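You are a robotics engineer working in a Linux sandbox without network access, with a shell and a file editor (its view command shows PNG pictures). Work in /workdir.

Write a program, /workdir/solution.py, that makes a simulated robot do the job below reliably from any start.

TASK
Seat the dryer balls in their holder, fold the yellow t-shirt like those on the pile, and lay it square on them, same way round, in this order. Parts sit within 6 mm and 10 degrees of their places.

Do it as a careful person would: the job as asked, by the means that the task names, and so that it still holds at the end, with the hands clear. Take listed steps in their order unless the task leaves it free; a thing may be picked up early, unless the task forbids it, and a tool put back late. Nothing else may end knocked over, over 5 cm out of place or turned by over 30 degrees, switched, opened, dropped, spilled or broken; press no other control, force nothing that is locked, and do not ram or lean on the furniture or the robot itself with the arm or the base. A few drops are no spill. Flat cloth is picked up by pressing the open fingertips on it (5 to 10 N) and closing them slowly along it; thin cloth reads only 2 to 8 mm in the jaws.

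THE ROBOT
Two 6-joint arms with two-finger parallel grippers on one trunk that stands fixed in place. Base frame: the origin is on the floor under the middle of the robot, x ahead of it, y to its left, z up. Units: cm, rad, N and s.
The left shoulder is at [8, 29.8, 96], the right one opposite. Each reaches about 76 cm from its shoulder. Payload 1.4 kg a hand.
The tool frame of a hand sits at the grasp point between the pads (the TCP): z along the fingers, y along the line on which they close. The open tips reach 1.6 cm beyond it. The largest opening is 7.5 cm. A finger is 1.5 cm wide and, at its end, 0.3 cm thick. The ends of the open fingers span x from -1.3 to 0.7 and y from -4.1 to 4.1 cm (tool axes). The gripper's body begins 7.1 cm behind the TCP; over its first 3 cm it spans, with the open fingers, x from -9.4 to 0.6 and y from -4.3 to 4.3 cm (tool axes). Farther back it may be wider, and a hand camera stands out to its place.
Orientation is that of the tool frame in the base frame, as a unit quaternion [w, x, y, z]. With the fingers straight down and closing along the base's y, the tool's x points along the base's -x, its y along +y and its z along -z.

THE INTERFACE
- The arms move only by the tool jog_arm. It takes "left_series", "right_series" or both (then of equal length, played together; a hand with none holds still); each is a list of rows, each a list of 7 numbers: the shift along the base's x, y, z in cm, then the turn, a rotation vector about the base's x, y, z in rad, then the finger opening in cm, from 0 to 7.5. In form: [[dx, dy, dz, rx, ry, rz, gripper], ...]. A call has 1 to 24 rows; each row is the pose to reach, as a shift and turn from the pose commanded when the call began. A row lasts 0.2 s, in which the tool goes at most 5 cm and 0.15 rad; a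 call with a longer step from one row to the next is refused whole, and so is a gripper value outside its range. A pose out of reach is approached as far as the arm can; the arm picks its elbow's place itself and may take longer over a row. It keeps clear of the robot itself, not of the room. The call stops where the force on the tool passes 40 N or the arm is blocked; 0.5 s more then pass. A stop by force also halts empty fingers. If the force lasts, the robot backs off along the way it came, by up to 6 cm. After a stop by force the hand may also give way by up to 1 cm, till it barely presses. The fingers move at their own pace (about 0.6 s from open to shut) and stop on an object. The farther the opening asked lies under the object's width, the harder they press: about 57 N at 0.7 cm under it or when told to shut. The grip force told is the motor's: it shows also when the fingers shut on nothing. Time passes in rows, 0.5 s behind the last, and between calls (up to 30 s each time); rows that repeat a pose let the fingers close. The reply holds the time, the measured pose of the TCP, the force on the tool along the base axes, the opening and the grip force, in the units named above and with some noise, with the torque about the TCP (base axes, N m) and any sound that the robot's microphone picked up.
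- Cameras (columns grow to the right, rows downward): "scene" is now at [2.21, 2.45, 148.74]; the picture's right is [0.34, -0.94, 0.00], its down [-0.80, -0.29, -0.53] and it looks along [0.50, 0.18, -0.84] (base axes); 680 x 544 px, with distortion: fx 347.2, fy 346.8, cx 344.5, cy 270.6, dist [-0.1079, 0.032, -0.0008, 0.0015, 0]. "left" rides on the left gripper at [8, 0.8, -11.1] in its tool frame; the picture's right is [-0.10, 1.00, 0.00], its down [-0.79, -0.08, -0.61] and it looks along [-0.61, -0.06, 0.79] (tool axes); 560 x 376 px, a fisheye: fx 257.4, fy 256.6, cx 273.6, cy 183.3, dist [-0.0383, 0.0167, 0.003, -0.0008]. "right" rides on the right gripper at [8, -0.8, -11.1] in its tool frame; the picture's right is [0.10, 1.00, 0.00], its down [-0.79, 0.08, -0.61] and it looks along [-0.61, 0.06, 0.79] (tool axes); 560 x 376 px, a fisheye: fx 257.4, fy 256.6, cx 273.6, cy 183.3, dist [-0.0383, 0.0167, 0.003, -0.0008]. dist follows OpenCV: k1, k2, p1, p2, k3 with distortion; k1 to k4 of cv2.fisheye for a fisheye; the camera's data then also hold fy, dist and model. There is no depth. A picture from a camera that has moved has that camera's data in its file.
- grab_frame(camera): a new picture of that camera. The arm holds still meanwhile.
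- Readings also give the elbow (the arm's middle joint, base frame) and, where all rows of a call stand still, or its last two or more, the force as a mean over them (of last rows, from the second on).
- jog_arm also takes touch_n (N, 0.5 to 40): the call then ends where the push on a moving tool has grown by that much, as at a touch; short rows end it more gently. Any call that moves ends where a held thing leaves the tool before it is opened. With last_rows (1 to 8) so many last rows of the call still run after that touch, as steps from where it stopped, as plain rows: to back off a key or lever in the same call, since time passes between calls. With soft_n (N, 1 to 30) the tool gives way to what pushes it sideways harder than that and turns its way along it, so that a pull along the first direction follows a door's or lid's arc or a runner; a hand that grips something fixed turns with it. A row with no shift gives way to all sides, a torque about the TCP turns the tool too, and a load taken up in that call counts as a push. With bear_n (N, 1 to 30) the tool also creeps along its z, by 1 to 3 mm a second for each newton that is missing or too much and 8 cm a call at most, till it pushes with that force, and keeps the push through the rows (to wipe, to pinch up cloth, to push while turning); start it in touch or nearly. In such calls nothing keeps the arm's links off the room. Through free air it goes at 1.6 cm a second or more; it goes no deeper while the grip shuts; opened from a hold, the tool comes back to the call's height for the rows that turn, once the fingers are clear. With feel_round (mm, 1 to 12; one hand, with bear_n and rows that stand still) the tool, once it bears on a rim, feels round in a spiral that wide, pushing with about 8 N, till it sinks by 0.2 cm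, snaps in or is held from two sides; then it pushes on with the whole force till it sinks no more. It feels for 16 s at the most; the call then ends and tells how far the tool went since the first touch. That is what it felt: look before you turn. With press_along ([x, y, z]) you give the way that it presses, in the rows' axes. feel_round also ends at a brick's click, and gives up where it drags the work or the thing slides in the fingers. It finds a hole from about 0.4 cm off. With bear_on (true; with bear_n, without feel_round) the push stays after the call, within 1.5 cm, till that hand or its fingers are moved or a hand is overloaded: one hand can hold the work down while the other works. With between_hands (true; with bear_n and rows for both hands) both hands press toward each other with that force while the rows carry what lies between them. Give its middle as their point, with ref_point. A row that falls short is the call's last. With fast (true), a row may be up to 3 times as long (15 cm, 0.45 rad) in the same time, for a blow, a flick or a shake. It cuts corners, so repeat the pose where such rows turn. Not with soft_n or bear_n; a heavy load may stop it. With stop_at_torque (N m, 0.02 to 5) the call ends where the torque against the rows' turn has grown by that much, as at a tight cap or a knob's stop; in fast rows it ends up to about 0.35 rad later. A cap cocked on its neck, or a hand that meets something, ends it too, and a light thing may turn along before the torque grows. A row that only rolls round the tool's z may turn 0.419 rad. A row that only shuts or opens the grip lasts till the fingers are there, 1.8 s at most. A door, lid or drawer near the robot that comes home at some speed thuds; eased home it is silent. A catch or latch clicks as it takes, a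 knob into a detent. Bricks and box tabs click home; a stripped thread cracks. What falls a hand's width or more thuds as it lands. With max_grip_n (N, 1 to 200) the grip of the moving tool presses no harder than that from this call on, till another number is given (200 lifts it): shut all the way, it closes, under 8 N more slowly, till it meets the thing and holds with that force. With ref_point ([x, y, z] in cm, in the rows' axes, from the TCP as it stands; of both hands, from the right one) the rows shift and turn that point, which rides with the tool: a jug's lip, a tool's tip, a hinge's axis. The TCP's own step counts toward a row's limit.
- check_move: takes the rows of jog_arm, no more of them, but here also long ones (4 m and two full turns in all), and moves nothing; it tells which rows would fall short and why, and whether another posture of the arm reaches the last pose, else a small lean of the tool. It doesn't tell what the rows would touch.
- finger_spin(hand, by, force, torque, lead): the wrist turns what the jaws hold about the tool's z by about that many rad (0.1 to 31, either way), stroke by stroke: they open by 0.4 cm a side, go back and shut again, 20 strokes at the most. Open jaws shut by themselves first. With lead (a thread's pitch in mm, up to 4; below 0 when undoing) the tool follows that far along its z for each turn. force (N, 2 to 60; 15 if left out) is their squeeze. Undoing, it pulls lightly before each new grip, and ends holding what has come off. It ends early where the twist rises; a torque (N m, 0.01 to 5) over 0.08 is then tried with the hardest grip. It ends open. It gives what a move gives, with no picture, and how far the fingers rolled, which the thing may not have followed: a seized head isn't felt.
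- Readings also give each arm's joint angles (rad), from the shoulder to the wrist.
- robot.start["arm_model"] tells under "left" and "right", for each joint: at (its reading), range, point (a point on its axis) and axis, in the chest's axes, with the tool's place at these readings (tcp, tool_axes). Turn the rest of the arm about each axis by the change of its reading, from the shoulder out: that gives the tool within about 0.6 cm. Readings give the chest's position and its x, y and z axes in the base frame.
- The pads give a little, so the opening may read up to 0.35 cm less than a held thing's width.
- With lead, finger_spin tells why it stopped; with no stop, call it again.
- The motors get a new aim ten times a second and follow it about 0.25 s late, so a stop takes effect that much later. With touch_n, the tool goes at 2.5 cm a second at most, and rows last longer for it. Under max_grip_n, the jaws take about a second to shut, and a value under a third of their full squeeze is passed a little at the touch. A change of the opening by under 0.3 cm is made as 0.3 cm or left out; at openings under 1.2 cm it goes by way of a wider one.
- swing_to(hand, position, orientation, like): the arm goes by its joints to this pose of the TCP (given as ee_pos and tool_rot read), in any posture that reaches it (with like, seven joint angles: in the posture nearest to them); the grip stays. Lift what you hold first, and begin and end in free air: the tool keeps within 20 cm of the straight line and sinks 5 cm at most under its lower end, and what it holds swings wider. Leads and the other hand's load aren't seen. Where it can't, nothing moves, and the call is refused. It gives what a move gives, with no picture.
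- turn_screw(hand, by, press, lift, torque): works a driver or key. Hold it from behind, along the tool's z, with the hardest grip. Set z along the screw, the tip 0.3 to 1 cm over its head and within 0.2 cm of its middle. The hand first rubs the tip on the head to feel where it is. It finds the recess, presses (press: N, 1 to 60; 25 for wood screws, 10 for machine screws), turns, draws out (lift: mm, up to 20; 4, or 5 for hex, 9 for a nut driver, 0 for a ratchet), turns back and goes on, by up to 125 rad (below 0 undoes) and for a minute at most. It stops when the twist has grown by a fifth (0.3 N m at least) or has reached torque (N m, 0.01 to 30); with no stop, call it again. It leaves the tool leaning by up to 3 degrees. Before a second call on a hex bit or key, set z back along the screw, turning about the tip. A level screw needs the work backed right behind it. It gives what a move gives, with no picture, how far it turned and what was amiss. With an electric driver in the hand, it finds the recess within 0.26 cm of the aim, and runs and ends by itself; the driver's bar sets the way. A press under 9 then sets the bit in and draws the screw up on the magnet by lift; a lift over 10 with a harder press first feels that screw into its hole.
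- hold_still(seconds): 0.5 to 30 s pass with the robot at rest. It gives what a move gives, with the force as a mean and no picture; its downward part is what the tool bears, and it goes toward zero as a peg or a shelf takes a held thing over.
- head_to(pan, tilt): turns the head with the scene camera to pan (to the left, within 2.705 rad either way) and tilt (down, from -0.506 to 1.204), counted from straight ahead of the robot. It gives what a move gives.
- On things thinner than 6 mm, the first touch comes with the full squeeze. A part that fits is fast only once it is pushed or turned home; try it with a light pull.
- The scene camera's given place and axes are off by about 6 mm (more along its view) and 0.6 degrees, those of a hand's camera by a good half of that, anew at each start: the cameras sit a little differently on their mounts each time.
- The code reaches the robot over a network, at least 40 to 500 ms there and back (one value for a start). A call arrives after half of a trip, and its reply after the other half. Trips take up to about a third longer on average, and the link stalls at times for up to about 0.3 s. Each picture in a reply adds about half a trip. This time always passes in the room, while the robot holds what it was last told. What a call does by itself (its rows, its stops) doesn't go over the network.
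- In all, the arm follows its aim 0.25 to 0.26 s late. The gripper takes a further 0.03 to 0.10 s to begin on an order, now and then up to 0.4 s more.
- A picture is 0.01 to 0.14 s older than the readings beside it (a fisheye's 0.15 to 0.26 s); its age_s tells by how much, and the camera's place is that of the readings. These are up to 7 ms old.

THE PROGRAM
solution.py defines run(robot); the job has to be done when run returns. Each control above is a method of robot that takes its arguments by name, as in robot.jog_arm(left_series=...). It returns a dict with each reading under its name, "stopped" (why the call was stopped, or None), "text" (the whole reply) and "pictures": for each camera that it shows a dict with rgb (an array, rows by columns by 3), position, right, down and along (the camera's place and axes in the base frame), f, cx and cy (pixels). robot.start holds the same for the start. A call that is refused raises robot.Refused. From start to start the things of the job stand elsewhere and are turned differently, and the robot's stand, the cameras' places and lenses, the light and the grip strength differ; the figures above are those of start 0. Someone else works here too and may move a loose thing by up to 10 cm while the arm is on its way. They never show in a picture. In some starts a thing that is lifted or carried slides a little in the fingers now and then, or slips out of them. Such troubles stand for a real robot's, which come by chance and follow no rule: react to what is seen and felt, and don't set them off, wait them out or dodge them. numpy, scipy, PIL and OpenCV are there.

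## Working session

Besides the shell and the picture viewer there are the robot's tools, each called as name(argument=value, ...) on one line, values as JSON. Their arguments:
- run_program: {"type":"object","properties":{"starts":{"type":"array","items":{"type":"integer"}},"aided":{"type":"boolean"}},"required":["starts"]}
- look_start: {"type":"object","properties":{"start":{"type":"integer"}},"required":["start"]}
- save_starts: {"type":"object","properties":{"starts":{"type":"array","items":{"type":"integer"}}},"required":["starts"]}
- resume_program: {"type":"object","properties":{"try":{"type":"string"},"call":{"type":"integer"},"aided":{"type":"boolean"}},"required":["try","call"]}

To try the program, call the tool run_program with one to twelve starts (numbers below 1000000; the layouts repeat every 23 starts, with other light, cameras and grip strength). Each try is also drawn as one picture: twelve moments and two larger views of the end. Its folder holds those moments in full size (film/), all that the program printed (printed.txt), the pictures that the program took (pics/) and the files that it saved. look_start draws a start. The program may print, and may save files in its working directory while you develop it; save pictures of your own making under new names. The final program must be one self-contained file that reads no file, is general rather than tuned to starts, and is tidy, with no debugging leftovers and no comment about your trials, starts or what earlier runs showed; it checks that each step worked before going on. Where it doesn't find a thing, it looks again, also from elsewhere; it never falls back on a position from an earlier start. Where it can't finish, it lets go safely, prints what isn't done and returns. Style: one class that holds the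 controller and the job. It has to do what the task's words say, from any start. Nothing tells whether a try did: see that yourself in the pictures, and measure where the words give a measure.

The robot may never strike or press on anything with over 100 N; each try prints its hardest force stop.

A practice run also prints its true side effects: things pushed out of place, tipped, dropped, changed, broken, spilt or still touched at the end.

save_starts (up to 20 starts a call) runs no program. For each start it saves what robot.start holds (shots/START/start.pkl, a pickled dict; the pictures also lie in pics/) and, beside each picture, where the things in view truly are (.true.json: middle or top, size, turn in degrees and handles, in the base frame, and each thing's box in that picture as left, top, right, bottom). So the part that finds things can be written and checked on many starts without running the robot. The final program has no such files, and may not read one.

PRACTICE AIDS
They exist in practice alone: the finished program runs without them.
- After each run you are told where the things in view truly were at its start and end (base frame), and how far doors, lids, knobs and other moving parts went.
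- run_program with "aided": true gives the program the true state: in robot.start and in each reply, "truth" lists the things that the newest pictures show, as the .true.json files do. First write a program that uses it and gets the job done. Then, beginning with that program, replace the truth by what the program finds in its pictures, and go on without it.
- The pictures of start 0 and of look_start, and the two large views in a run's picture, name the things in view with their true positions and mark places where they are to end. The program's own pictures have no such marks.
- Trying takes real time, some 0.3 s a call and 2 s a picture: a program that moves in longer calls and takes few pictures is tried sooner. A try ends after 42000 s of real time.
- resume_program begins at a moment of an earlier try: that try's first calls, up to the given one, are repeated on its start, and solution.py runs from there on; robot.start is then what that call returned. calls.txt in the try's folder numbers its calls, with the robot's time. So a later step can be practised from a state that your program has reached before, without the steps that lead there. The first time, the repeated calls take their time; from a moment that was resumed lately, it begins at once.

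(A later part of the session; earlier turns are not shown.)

View /tmp/m0.png

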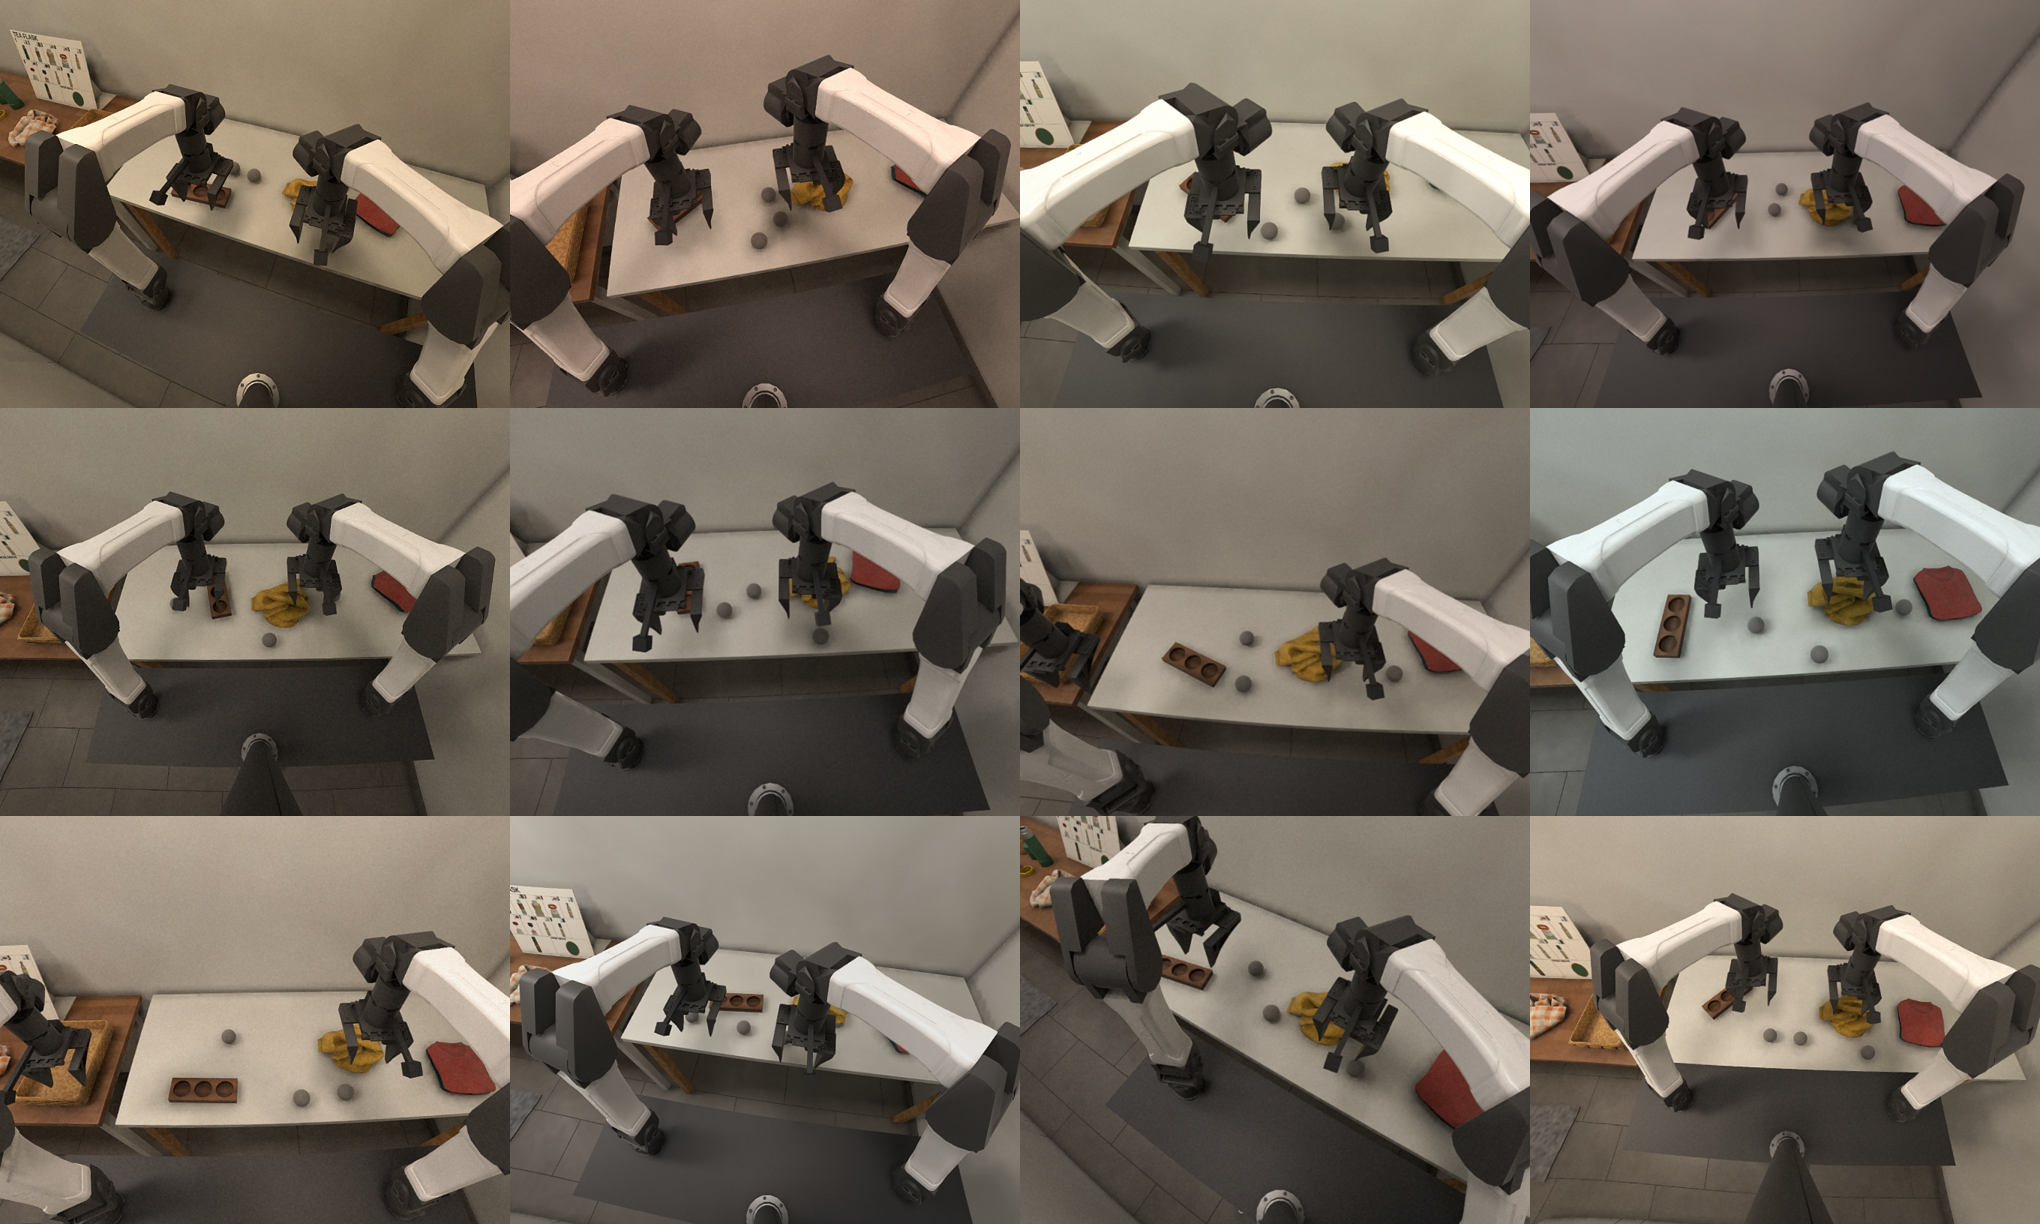

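```bash
cd /workdir; cat > solution.py <<'EOF'
import numpy as np, time
from scipy.spatial.transform import Rotation as Rot
def R_of(q): return Rot.from_quat([q[1],q[2],q[3],q[0]])
DOWN=Rot.from_matrix(np.array([[-1,0,0],[0,1,0],[0,0,-1.]]))
def pose(yaw=0,pitch=0):
    return Rot.from_euler('z',yaw,degrees=True)*Rot.from_euler('y',-pitch,degrees=True)*DOWN
class B:
    def __init__(s,robot):
        s.r=robot; s.last=robot.start
        s.cmd={h:[np.array(robot.start[h+'_ee_pos']),R_of(robot.start[h+'_tool_rot']),7.5] for h in('left','right')}
    def go(s,tg,**kw):
        n=1
        for h,(p,R,g) in tg.items():
            p0,R0,g0=s.cmd[h]
            n=max(n,np.linalg.norm(np.array(p)-p0)/4.5,(R*R0.inv()).magnitude()/0.14)
        n=int(np.ceil(n))
        a={}
        for h,(p,R,g) in tg.items():
            p0,R0,g0=s.cmd[h]
            d=np.array(p)-p0; w=(R*R0.inv()).as_rotvec()
            a[h+'_series']=[[*map(float,d*(i+1)/n),*map(float,w*(i+1)/n),g] for i in range(n)]
            s.cmd[h]=[np.array(p,float),R,g]
        t=time.time()
        s.last=s.r.jog_arm(**a,**kw)
        print('real',time.time()-t); print(s.last['text']); print(list(s.last.keys()), list(s.last.get('pictures',{}).keys()))
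        return s.last
def run(robot):
    b=B(robot)
    print([x for x in dir(robot)])
    print(robot.start.get('truth'))
    b.go({'left':([22,52,105],pose(45),7.5),'right':([22,-52,105],pose(-45),7.5)})
    r=robot.head_to(pan=0.0,tilt=0.95); print(r['text'],list(r.get('pictures',{}).keys()))
    t=time.time();r=robot.grab_frame(camera='scene'); print(time.time()-t,r['text'],r.get('truth'))
    r=robot.head_to(pan=-0.5,tilt=0.95)
    r=robot.grab_frame(camera='scene')
    tr={t['name']:t for t in r['truth']}
    c=tr['folded red t-shirt']['centre']
    b.go({'right':([c[0]+2,c[1],95],pose(0,-20),7.5)})
    robot.grab_frame(camera='right')
    b.go({'right':([c[0]-10,c[1],95],pose(0,0),7.5)})
    robot.grab_frame(camera='right')
    c=tr['yellow t-shirt']['centre']
    b.go({'right':([c[0]-10,c[1],95],pose(0,0),7.5)})
    robot.grab_frame(camera='right')
EOF
```

```text
(no output)
```

run_program(starts=[7], aided=true)

```text
start 7: the program ran to its end; ended at 11 s after 11 calls; force stops 0; side effects: none; picture: runs/004_start7/film.png
truly, at the start (base frame, cm): ball holder middle [38.6, 32.9, 75.0], turned -94.0 degrees; dryer ball middle [36.4, 8.0, 76.3], turned 66.0 degrees; dryer ball middle [26.4, -9.2, 76.3], turned 34.0 degrees; dryer ball middle [39.4, -36.5, 76.3], turned 66.0 degrees; yellow t-shirt middle [44.9, -20.0, 76.4], its own corners (two of the hem, then the upper outer ends) [[43.3, -17.8, 74.2], [39.2, -13.1, 74.3], [41.4, -12.4, 74.4], [50.3, -24.8, 74.1]], the middle of its top edge [46.1, -8.1, 74.2], 27% lying open
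truly, at the end (base frame, cm): ball holder middle [38.6, 32.9, 75.0], turned -94.0 degrees; dryer ball middle [36.4, 8.0, 76.3], turned 66.0 degrees; dryer ball middle [26.4, -9.2, 76.3], turned 34.0 degrees; dryer ball middle [39.4, -36.5, 76.3], turned 66.0 degrees; yellow t-shirt middle [44.9, -20.0, 76.4], its own corners (two of the hem, then the upper outer ends) [[43.3, -17.8, 74.2], [39.2, -13.1, 74.3], [41.4, -12.4, 74.4], [50.3, -24.8, 74.1]], the middle of its top edge [46.1, -8.1, 74.2], 27% lying open
.57, 103.42]
left_tool_rot: [0.002, -0.309, 0.951, 0.001]
left_contact_force: [0.0, -0.8, -0.2]
left_wrist_torque: [-0.02, 0.04, 0.03]
left_opening: 7.5
left_grip_force: 0.1
left_joint angles: [-0.646, 0.002, 0.0, 1.607, 1.527, 1.571, -0.016]
left_elbow: [7.6, 31.2, 122.4]
right_ee_pos: [19.09, -42.7, 100.44]
right_tool_rot: [0.123, 0.18, 0.975, 0.034]
right_contact_force: [0.9, 0.1, 0.8]
right_wrist_torque: [-0.01, 0.01, -0.03]
right_opening: 7.5
right_grip_force: 0.1
right_joint angles: [-0.85, -0.332, 0.0, 1.988, 1.33, 1.365, -0.469]
right_elbow: [1.6, -24.99, 120.98]
right joints allow a turn about the tool's z of: [2.793, -1.571]
chest position: [-0.0, 0.01, 96.01]
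chest axes: [[1.0, 0.0, 0.0], [0.0, 1.0, 0.0], [0.0, 0.0, 1.0]]
head pan, tilt: [-0.499, 0.949]
['stopped', 'text', 't', 'left_ee_pos', 'left_tool_rot', 'left_contact_force', 'left_wrist_torque', 'left_opening', 'left_grip_force', 'left_joint angles', 'left_elbow', 'right_ee_pos', 'right_tool_rot', 'right_contact_force', 'right_wrist_torque', 'right_opening', 'right_grip_force', 'right_joint angles', 'right_elbow', "right joints allow a turn about the tool's z of", 'chest position', 'chest axes', 'head pan, tilt', 'truth', 'pictures'] []
real 3.3047688007354736
t: 10.3
left_ee_pos: [23.91, 43.59, 103.42]
left_tool_rot: [0.002, -0.31, 0.951, 0.001]
left_contact_force: [0.0, -0.4, 1.1]
left_wrist_torque: [0.01, 0.0, 0.02]
left_opening: 7.5
left_grip_force: 0.0
left_joint angles: [-0.646, 0.002, 0.0, 1.607, 1.529, 1.571, -0.016]
left_elbow: [7.6, 31.2, 122.4]
right_ee_pos: [19.66, -10.56, 100.48]
right_tool_rot: [0.124, 0.177, 0.976, 0.036]
right_contact_force: [-0.5, -2.8, -1.8]
right_wrist_torque: [0.02, 0.02, 0.05]
right_opening: 7.5
right_grip_force: 0.0
right_joint angles: [0.915, -0.243, 0.0, 1.925, 1.279, 1.758, 1.257]
right_elbow: [3.4, -33.38, 121.59]
right joints allow a turn about the tool's z of: [0.698, -3.665]
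chest position: [-0.0, 0.01, 96.01]
chest axes: [[1.0, 0.0, 0.0], [0.0, 1.0, 0.0], [0.0, 0.0, 1.0]]
head pan, tilt: [-0.499, 0.949]
['stopped', 'text', 't', 'left_ee_pos', 'left_tool_rot', 'left_contact_force', 'left_wrist_torque', 'left_opening', 'left_grip_force', 'left_joint angles', 'left_elbow', 'right_ee_pos', 'right_tool_rot', 'right_contact_force', 'right_wrist_torque', 'right_opening', 'right_grip_force', 'right_joint angles', 'right_elbow', "right joints allow a turn about the tool's z of", 'chest position', 'chest axes', 'head pan, tilt', 'truth', 'pictures'] []
```

```bash
cd /workdir; ls -R runs/004_start7; cat runs/004_start7/calls.txt; head -c 7000 runs/004_start7/printed.txt
```

```text
runs/004_start7:
calls.txt
film
film.png
pics
printed.txt
solution.py

runs/004_start7/film:
00_0s.png
01_0s.png
02_4s.png
03_4s.png
04_4s.png
05_5s.png
06_5s.png
07_10s.png
08_10s.png
09_10s.png
10_11s.png
11_11s.png

runs/004_start7/pics:
000_left.json
000_left.png
000_right.json
000_right.png
000_scene.json
000_scene.png
003_scene.json
003_scene.png
005_scene.json
005_scene.png
007_right.json
007_right.png
009_right.json
009_right.png
012_right.json
012_right.png
1 2.3 s jog_arm
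2 3.5 s head_to
3 3.6 s grab_frame
4 5.1 s head_to
5 5.2 s grab_frame
6 6.5 s jog_arm
7 6.6 s grab_frame
8 7.9 s jog_arm
9 8.0 s grab_frame
10 10.3 s jog_arm
11 10.4 s grab_frame
['Refused', '__class__', '__delattr__', '__dict__', '__dir__', '__doc__', '__eq__', '__firstlineno__', '__format__', '__ge__', '__getattr__', '__getattribute__', '__getstate__', '__gt__', '__hash__', '__init__', '__init_subclass__', '__le__', '__lt__', '__module__', '__ne__', '__new__', '__reduce__', '__reduce_ex__', '__repr__', '__setattr__', '__sizeof__', '__static_attributes__', '__str__', '__subclasshook__', '__weakref__', '_answer', '_n', 'start']
[{'name': 'ball holder', 'centre': [38.6, 32.9, 75.0], 'size': [7.2, 20.0, 2.1], 'yaw': -94.0, 'tilt': 0, 'foot_top_z': [74.0, 76.1]}, {'name': 'dryer ball', 'centre': [36.4, 8.0, 76.3], 'size': [5.0, 5.0, 4.7], 'yaw': 66.0, 'tilt': 0, 'foot_top_z': [74.0, 78.7]}, {'name': 'dryer ball', 'centre': [26.4, -9.2, 76.3], 'size': [5.0, 5.0, 4.7], 'yaw': 34.0, 'tilt': 0, 'foot_top_z': [74.0, 78.7]}, {'name': 'dryer ball', 'centre': [39.4, -36.5, 76.3], 'size': [5.0, 5.0, 4.7], 'yaw': 66.0, 'tilt': 0, 'foot_top_z': [74.0, 78.7]}, {'name': 'yellow t-shirt', 'centre': [44.9, -20.0, 76.4], 'corners': [[47.9, -8.1, 74.2], [36.2, -16.4, 74.2], [40.0, -28.3, 78.0], [56.1, -27.3, 74.4]], 'top_z': 81.0, 'own_corners': [[43.3, -17.8, 74.2], [39.2, -13.1, 74.3], [41.4, -12.4, 74.4], [50.3, -24.8, 74.1]], 'lies_open': 0.27, 'neck': [46.1, -8.1, 74.2]}]
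real 4.137749195098877
t: 2.3
left_ee_pos: [23.96, 43.55, 103.43]
left_tool_rot: [0.002, -0.308, 0.951, 0.002]
left_contact_force: [1.3, 1.2, 1.2]
left_wrist_torque: [-0.05, 0.01, -0.03]
left_opening: 7.5
left_grip_force: 0.1
left_joint angles: [-0.642, 0.002, 0.0, 1.606, 1.527, 1.571, -0.016]
left_elbow: [7.6, 31.2, 122.4]
right_ee_pos: [24.14, -42.21, 103.38]
right_tool_rot: [0.0, 0.291, 0.957, -0.002]
right_contact_force: [-0.9, 0.9, -0.8]
right_wrist_torque: [-0.03, 0.02, -0.03]
right_opening: 7.5
right_grip_force: 0.0
right_joint angles: [-0.59, -0.019, 0.0, 1.63, 1.529, 1.574, 0.0]
right_elbow: [7.21, -30.78, 122.4]
right hand out of reach, approached as far as the arm can: row 8 (row 8: joint 4 at its end (1 is at the shoulder); short by 2.1 cm and 0.035 rad)
left joints allow a turn about the tool's z of: [0.873, -0.873]
right joints allow a turn about the tool's z of: [1.222, -1.222]
chest position: [-0.0, 0.01, 96.01]
chest axes: [[1.0, 0.0, 0.0], [0.0, 1.0, 0.0], [0.0, 0.0, 1.0]]
head pan, tilt: [-0.065, 1.084]
['stopped', 'text', 't', 'left_ee_pos', 'left_tool_rot', 'left_contact_force', 'left_wrist_torque', 'left_opening', 'left_grip_force', 'left_joint angles', 'left_elbow', 'right_ee_pos', 'right_tool_rot', 'right_contact_force', 'right_wrist_torque', 'right_opening', 'right_grip_force', 'right_joint angles', 'right_elbow', 'right hand out of reach, approached as far as the arm can', "left joints allow a turn about the tool's z of", "right joints allow a turn about the tool's z of", 'chest position', 'chest axes', 'head pan, tilt', 'truth', 'pictures'] []
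t: 3.5
left_ee_pos: [23.93, 43.57, 103.42]
left_tool_rot: [0.002, -0.309, 0.951, 0.001]
left_contact_force: [-0.1, 0.3, 0.0]
left_wrist_torque: [0.02, -0.03, 0.0]
left_opening: 7.5
left_grip_force: 0.1
left_joint angles: [-0.646, 0.002, 0.0, 1.607, 1.527, 1.571, -0.016]
left_elbow: [7.6, 31.2, 122.4]
right_ee_pos: [24.12, -42.25, 103.38]
right_tool_rot: [0.0, 0.292, 0.957, -0.002]
right_contact_force: [-0.3, 0.8, -0.6]
right_wrist_torque: [-0.03, 0.0, 0.0]
right_opening: 7.5
right_grip_force: 0.2
right_joint angles: [-0.592, -0.019, 0.0, 1.63, 1.529, 1.574, 0.0]
right_elbow: [7.21, -30.78, 122.4]
chest position: [-0.0, 0.01, 96.01]
chest axes: [[1.0, 0.0, 0.0], [0.0, 1.0, 0.0], [0.0, 0.0, 1.0]]
head pan, tilt: [0.0, 0.949] []
1.2570667266845703 taken [{'name': 'ball holder', 'centre': [38.6, 32.9, 75.0], 'size': [7.2, 20.0, 2.1], 'yaw': -94.0, 'tilt': 0, 'foot_top_z': [74.0, 76.1]}, {'name': 'dryer ball', 'centre': [36.4, 8.0, 76.3], 'size': [5.0, 5.0, 4.7], 'yaw': 66.0, 'tilt': 0, 'foot_top_z': [74.0, 78.7]}, {'name': 'dryer ball', 'centre': [26.4, -9.2, 76.3], 'size': [5.0, 5.0, 4.7], 'yaw': 34.0, 'tilt': 0, 'foot_top_z': [74.0, 78.7]}, {'name': 'dryer ball', 'centre': [39.4, -36.5, 76.3], 'size': [5.0, 5.0, 4.7], 'yaw': 66.0, 'tilt': 0, 'foot_top_z': [74.0, 78.7]}, {'name': 'yellow t-shirt', 'centre': [44.9, -20.0, 76.4], 'corners': [[47.9, -8.1, 74.2], [36.2, -16.4, 74.2], [40.0, -28.3, 78.0], [56.1, -27.3, 74.4]], 'top_z': 81.0, 'own_corners': [[43.3, -17.8, 74.2], [39.2, -13.1, 74.3], [41.4, -12.4, 74.4], [50.3, -24.8, 74.1]], 'lies_open': 0.27, 'neck': [46.1, -8.1, 74.2]}, {'name': 'folded red t-shirt', 'centre': [44.1, -52.0, 77.0], 'size': [18.0, 19.9, 2.0], 'yaw': -86.0, 'tilt': 0, 'foot_top_z': [76.0, 78.1]}, {'name': 'folded teal t-shirt', 'centre': [44.8, -52.6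, 75.0], 'size': [18.0, 19.9, 2.0], 'yaw': -89.0, 'tilt': 0, 'foot_top_z': [73.7, 76.2]}]
real 2.177927017211914
t: 6.5
left_ee_pos: [23.92, 43.58, 103.42]
left_tool_rot: [0.002, -0.309, 0.951, 0.001]
left_contact_force: [0.4, 0.7, 0.7]
left_wrist_torque: [0.0, -0.01, 0.04]
left_opening: 7.5
left_grip_force: 0.0
left_joint angles: [-0.646, 0.002, 0.0, 1.607, 1.527, 1.571, -0.016]
left_elbow: [7.6, 31.2, 122.4]
right_ee_pos: [30.82, -42.24, 100.66]
right_tool_rot: [-0.045, 0.184, 0.982, 0.003]
right_contact_force: [-0.9, -1.1, 0.1]
right_wrist_torque: [-0.02, 0.02, -0.01]
right_opening: 7.5
right_grip_force: 0.1
right_joint angles: [-0.438, 0.272, 0.0, 1.429, 1.529, 1.587, -0.068]
right_elbow: [14.2, -33.9, 121.4]
right hand out of reach, approached as far as the arm can: row 3 (row 3: joint 4 at its end (1 is at the shoulder); short by 3.7 cm and 0.122 rad)
right joints allow a turn about the tool's z of: [2.269, -2.094]
chest position: [-0.0, 0.01, 96.01]
chest axes: [[1.0, 0.0, 0.0], [0.0, 1.0, 0.0], [0.0, 0.0, 1.0]]
head pan, tilt: [-0.499, 0.949]
['stopped', 'text', 't', 'left_ee_pos', 'left_tool_rot', 'left_contact_force', 'left_wrist_torque', 'left_opening', 'left_grip_force', 'left_joint angles', 'left_elbow', 'right_ee_pos', 'right_tool_rot', 'right_contact_force', 'right_wrist_torque', 'right_opening', 'right_grip_force', 'right_joint angles', 'right_elbow', 'right hand out of reach, approached as far as the arm can', "right joints allow a turn about the tool's z of", 'chest position', 'chest axes', 'head pan, tilt', 'truth', 'pictures'] []
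real 2.083571195602417
t: 7.9
left_ee_pos: [23.93, 43.57, 103.42]
left_tool_rot: [0.002, -0.309, 0.951, 0.001]
left_contact_force: [0.0, -0.8, -0.2]
left_wrist_torque: [-0.02, 0.04, 0.03]
left_opening: 7.5
left_grip_force: 0.1
left_joint angles: [-0.646, 0.002, 0.0, 1.607, 1.527, 1.571, -0.016]
left_elbow: [7.6, 31.2, 122.4]
right_ee_pos: [19.09, -42.7, 100.44]
right_tool_rot: [0.123, 0.18, 0.975, 0.034]
right_contact_force: [0.9, 0.1, 0.8]
right_wrist_torque: [-0.01, 0.01, -0.03]
right_opening: 7.5
right_grip_force: 0.1
right_joint angles: [-0.85, -0.332, 0.0, 1.988, 1.33, 1.365, -0.469]
right_elbow: [1.6, -24.99, 120.98]
right joints allow a turn about the tool's z of: [2.793, -1.571]
chest position: [-0.0, 0
```

View /workdir/runs/004_start7/film.png

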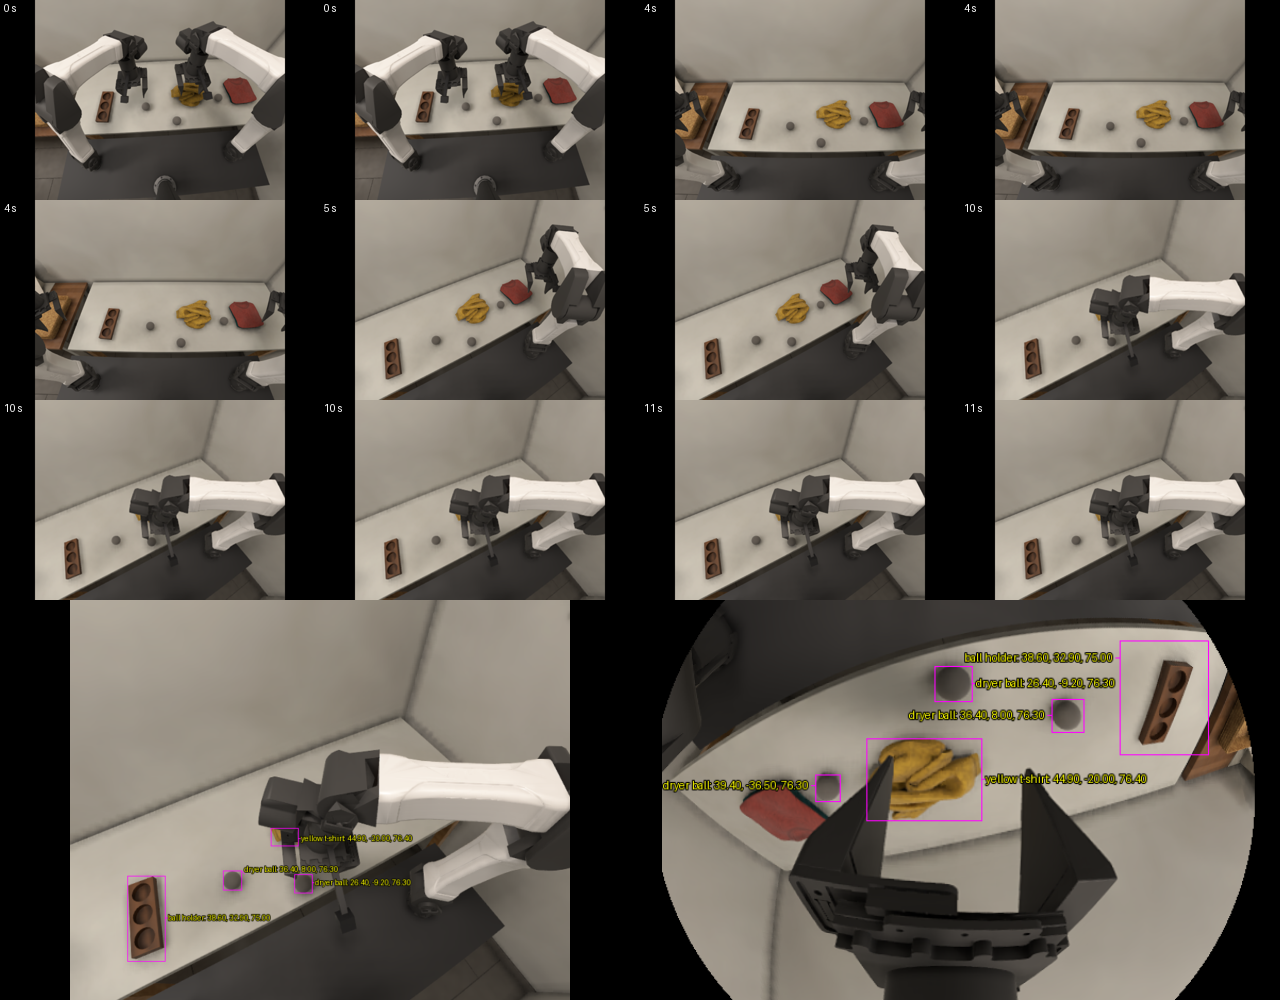

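```bash
cd /workdir; python3 -c "
from PIL import Image
d='runs/004_start7/pics/'
W=Image.new('RGB',(1800,1500))
W.paste(Image.open(d+'003_scene.png').crop((60,200,660,440)).resize((1800,720),Image.BICUBIC),(0,0))
W.paste(Image.open(d+'007_right.png').resize((900,604),Image.BICUBIC),(0,720))
W.paste(Image.open(d+'009_right.png').resize((900,604),Image.BICUBIC),(900,720))
W.save('/tmp/a.png')"
```

```text
(no output)
```

View /tmp/a.png

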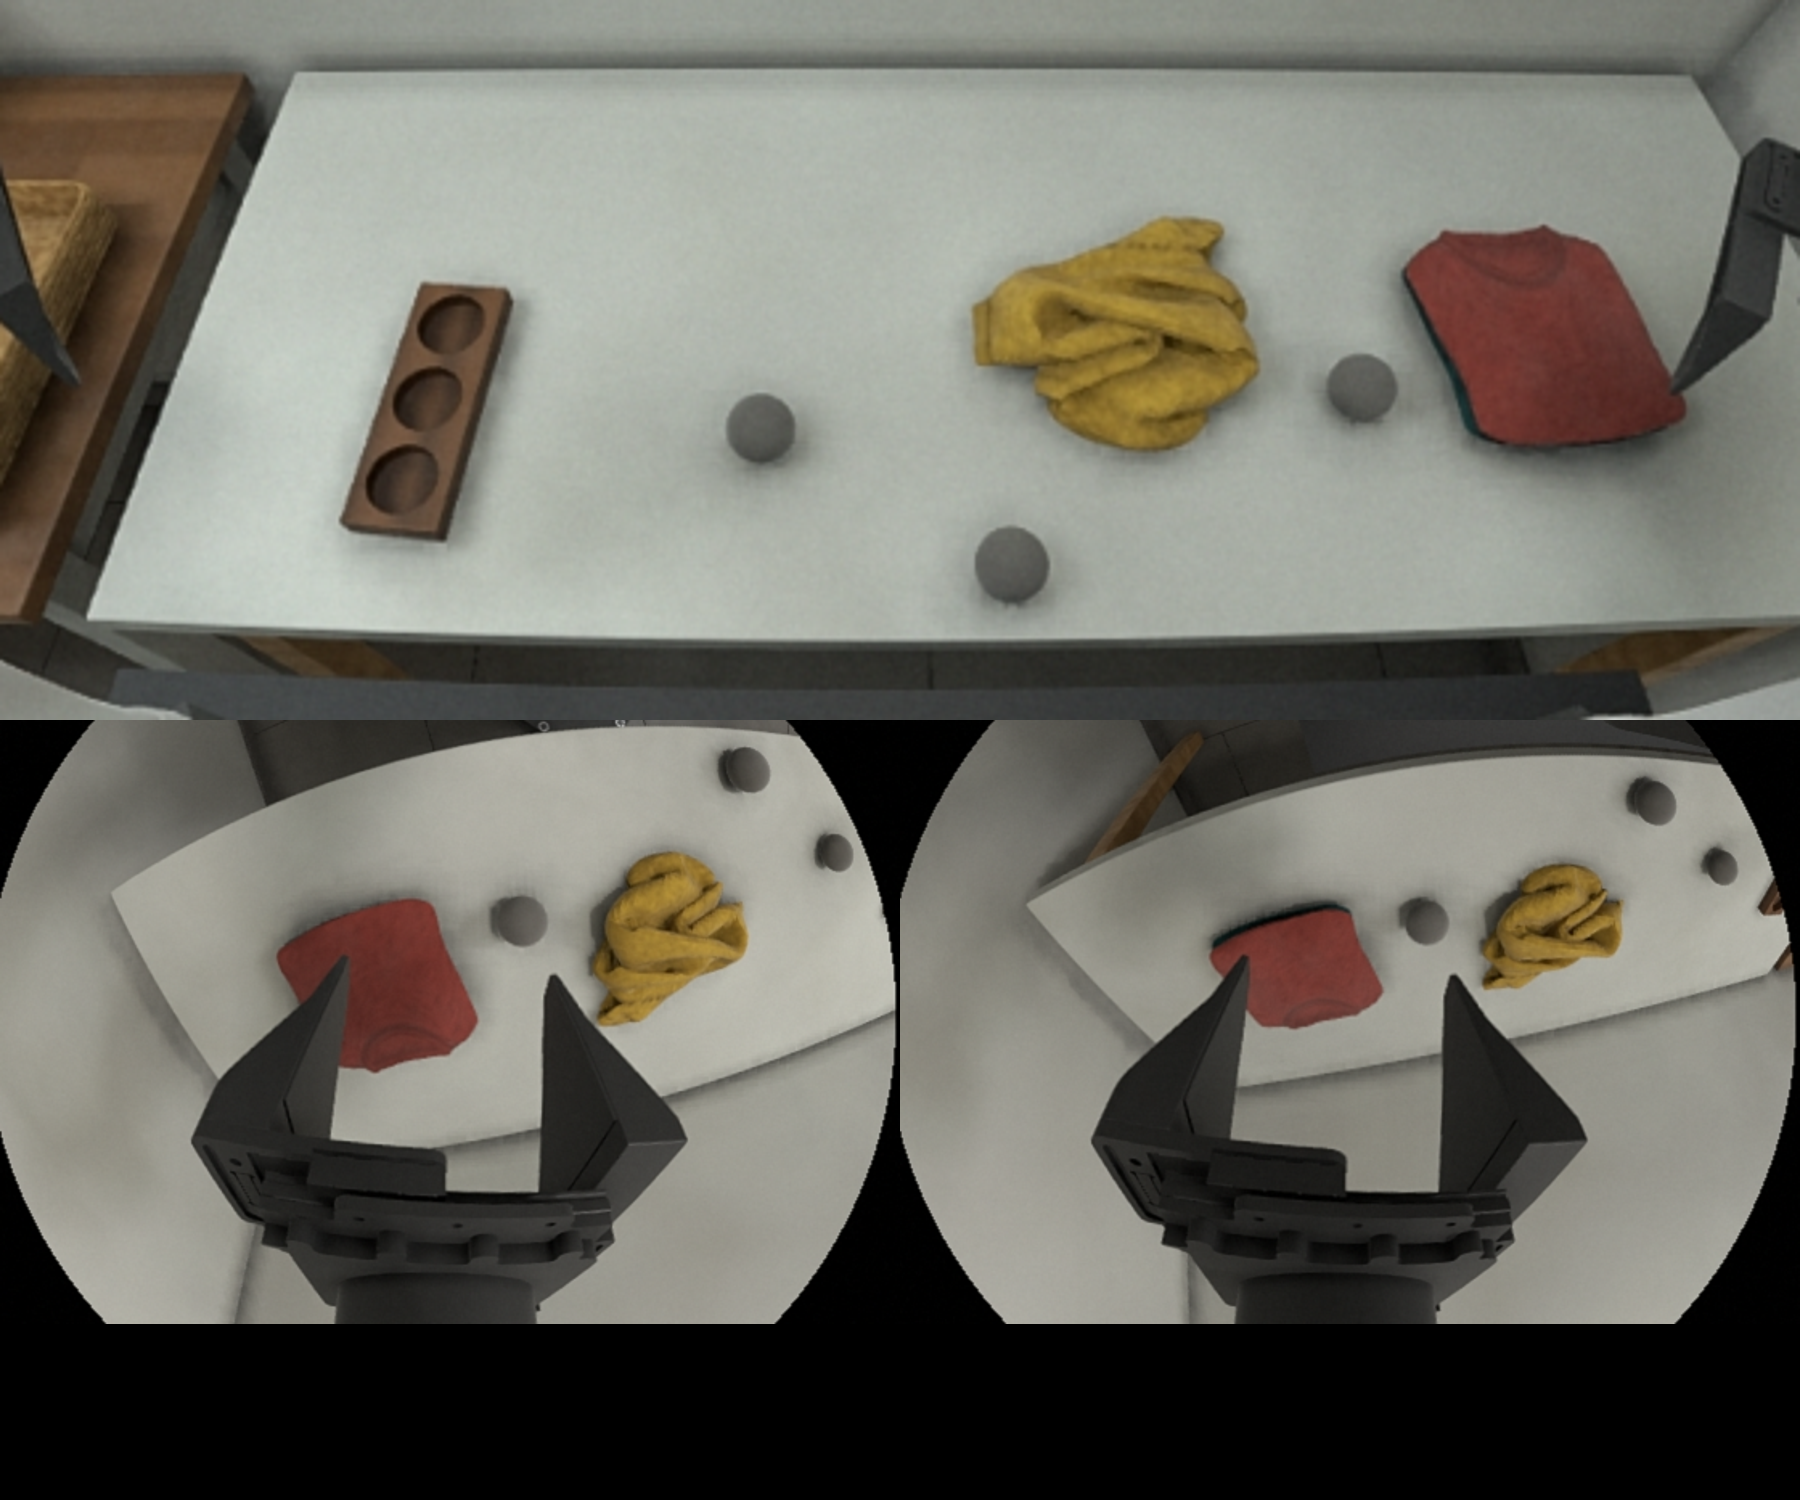

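```bash
cd /workdir; mkdir -p dev; cat > dev/cam.py <<'EOF'
import numpy as np, cv2, json
from PIL import Image
def load(path):
    p=json.load(open(path.replace('.png','.json')))
    p={k:(np.array(v) if isinstance(v,list) else v) for k,v in p.items()}
    p['rgb']=np.array(Image.open(path).convert('RGB'))
    return p
def project(p,P):
    P=np.asarray(P,float); d=P-p['position']
    x=d@p['right']; y=d@p['down']; z=d@p['along']
    k=p['dist']
    if p['model']=='fisheye':
        r=np.hypot(x,y); th=np.arctan2(r,z); t2=th*th
        s=th*(1+t2*(k[0]+t2*(k[1]+t2*(k[2]+t2*k[3]))))/np.maximum(r,1e-9)
        u,v=x*s,y*s
    else:
        z=np.maximum(z,1e-3);x=x/z;y=y/z;r2=x*x+y*y
        s=1+r2*(k[0]+r2*(k[1]+r2*k[4]))
        u=x*s+2*k[2]*x*y+k[3]*(r2+2*x*x); v=y*s+k[2]*(r2+2*y*y)+2*k[3]*x*y
    return np.stack([u*p['f']+p['cx'],v*p['fy']+p['cy']],-1)
def top(p,x0=10,x1=90,y0=-80,y1=80,z=74.,res=0.15):
    xs=np.arange(x1,x0,-res); ys=np.arange(y1,y0,-res)
    X,Y=np.meshgrid(xs,ys,indexing='ij')
    uv=project(p,np.stack([X,Y,np.full_like(X,z)],-1)).astype(np.float32)
    return cv2.remap(p['rgb'],uv[...,0],uv[...,1],cv2.INTER_CUBIC)
EOF
python3 -c "
import json,numpy as np,sys,cv2
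sys.path.insert(0,'dev')
from cam import *
for i in range(23):
    for c in ['scene','left','right']:
        ts=[t for t in json.load(open(f'shots/{i}/pics/000_{c}.true.json'))['things'] if t['name']=='yellow t-shirt']
        if ts: break
    t=ts[0]; c=np.array(t['centre']); n=np.array(t['neck'])-c; a=np.arctan2(n[1],n[0])
    R=np.array([[np.cos(a),np.sin(a),0],[-np.sin(a),np.cos(a),0],[0,0,1]])
    print(i,round(np.degrees(a)),np.round((np.array(t['own_corners'])-c)@R.T,1)[:,:2].tolist())
W=np.zeros((6*267,4*534,3),np.uint8)
for i in range(23):
    p=load(f'shots/{i}/pics/000_scene.png'); im=top(p,res=0.3)
    for x in range(10,90,10): cv2.line(im,(0,int((90-x)/.3)),(8,int((90-x)/.3)),(0,0,255),1)
    cv2.line(im,(267,0),(267,267),(0,0,255),1);cv2.line(im,(0,133),(534,133),(0,0,255),1)
    cv2.putText(im,str(i),(5,20),0,0.7,(255,0,0),2)
    W[(i//4)*267:(i//4+1)*267,(i%4)*534:(i%4+1)*534]=im
Image.fromarray(W).save('/tmp/a.png')
"
```

```text
0 79 [[2.1, 1.8], [6.4, 6.3], [7.4, 4.2], [-4.2, -5.8]]
1 103 [[2.1, 1.9], [6.3, 6.3], [7.3, 4.2], [-4.3, -5.8]]
2 78 [[2.1, 1.9], [6.2, 6.4], [7.3, 4.4], [-4.2, -5.9]]
3 70 [[2.1, 1.8], [6.4, 6.3], [7.4, 4.3], [-4.1, -5.8]]
4 85 [[2.1, 1.8], [6.3, 6.3], [7.4, 4.2], [-4.1, -5.9]]
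5 95 [[2.1, 1.8], [6.3, 6.3], [7.3, 4.2], [-4.3, -5.8]]
6 96 [[2.0, 1.9], [6.2, 6.4], [7.3, 4.3], [-4.3, -5.9]]
7 84 [[2.0, 1.8], [6.3, 6.4], [7.2, 4.2], [-4.2, -5.9]]
8 79 [[2.1, 1.8], [6.4, 6.3], [7.4, 4.2], [-4.2, -5.8]]
9 74 [[2.1, 1.8], [6.3, 6.3], [7.3, 4.3], [-4.3, -5.8]]
10 98 [[2.0, 1.9], [6.3, 6.4], [7.3, 4.3], [-4.3, -5.8]]
11 86 [[2.1, 1.8], [6.4, 6.3], [7.3, 4.3], [-4.2, -5.8]]
12 87 [[2.1, 1.9], [6.3, 6.3], [7.4, 4.3], [-4.2, -5.9]]
13 83 [[2.1, 1.9], [6.3, 6.3], [7.3, 4.3], [-4.2, -5.8]]
14 100 [[2.2, 1.9], [6.4, 6.3], [7.4, 4.3], [-4.2, -5.9]]
15 105 [[2.1, 1.9], [6.4, 6.4], [7.4, 4.3], [-4.2, -5.8]]
16 79 [[2.1, 1.8], [6.3, 6.4], [7.3, 4.3], [-4.2, -5.9]]
17 82 [[2.1, 1.9], [6.4, 6.4], [7.4, 4.3], [-4.2, -5.8]]
18 84 [[2.0, 1.8], [6.3, 6.4], [7.3, 4.3], [-4.2, -5.9]]
19 83 [[2.1, 1.9], [6.3, 6.4], [7.2, 4.3], [-4.2, -5.8]]
20 79 [[2.1, 1.8], [6.3, 6.4], [7.3, 4.3], [-4.2, -5.9]]
21 64 [[2.0, 1.8], [6.3, 6.3], [7.3, 4.3], [-4.2, -5.9]]
22 88 [[2.0, 1.9], [6.3, 6.3], [7.3, 4.2], [-4.2, -5.8]]
```

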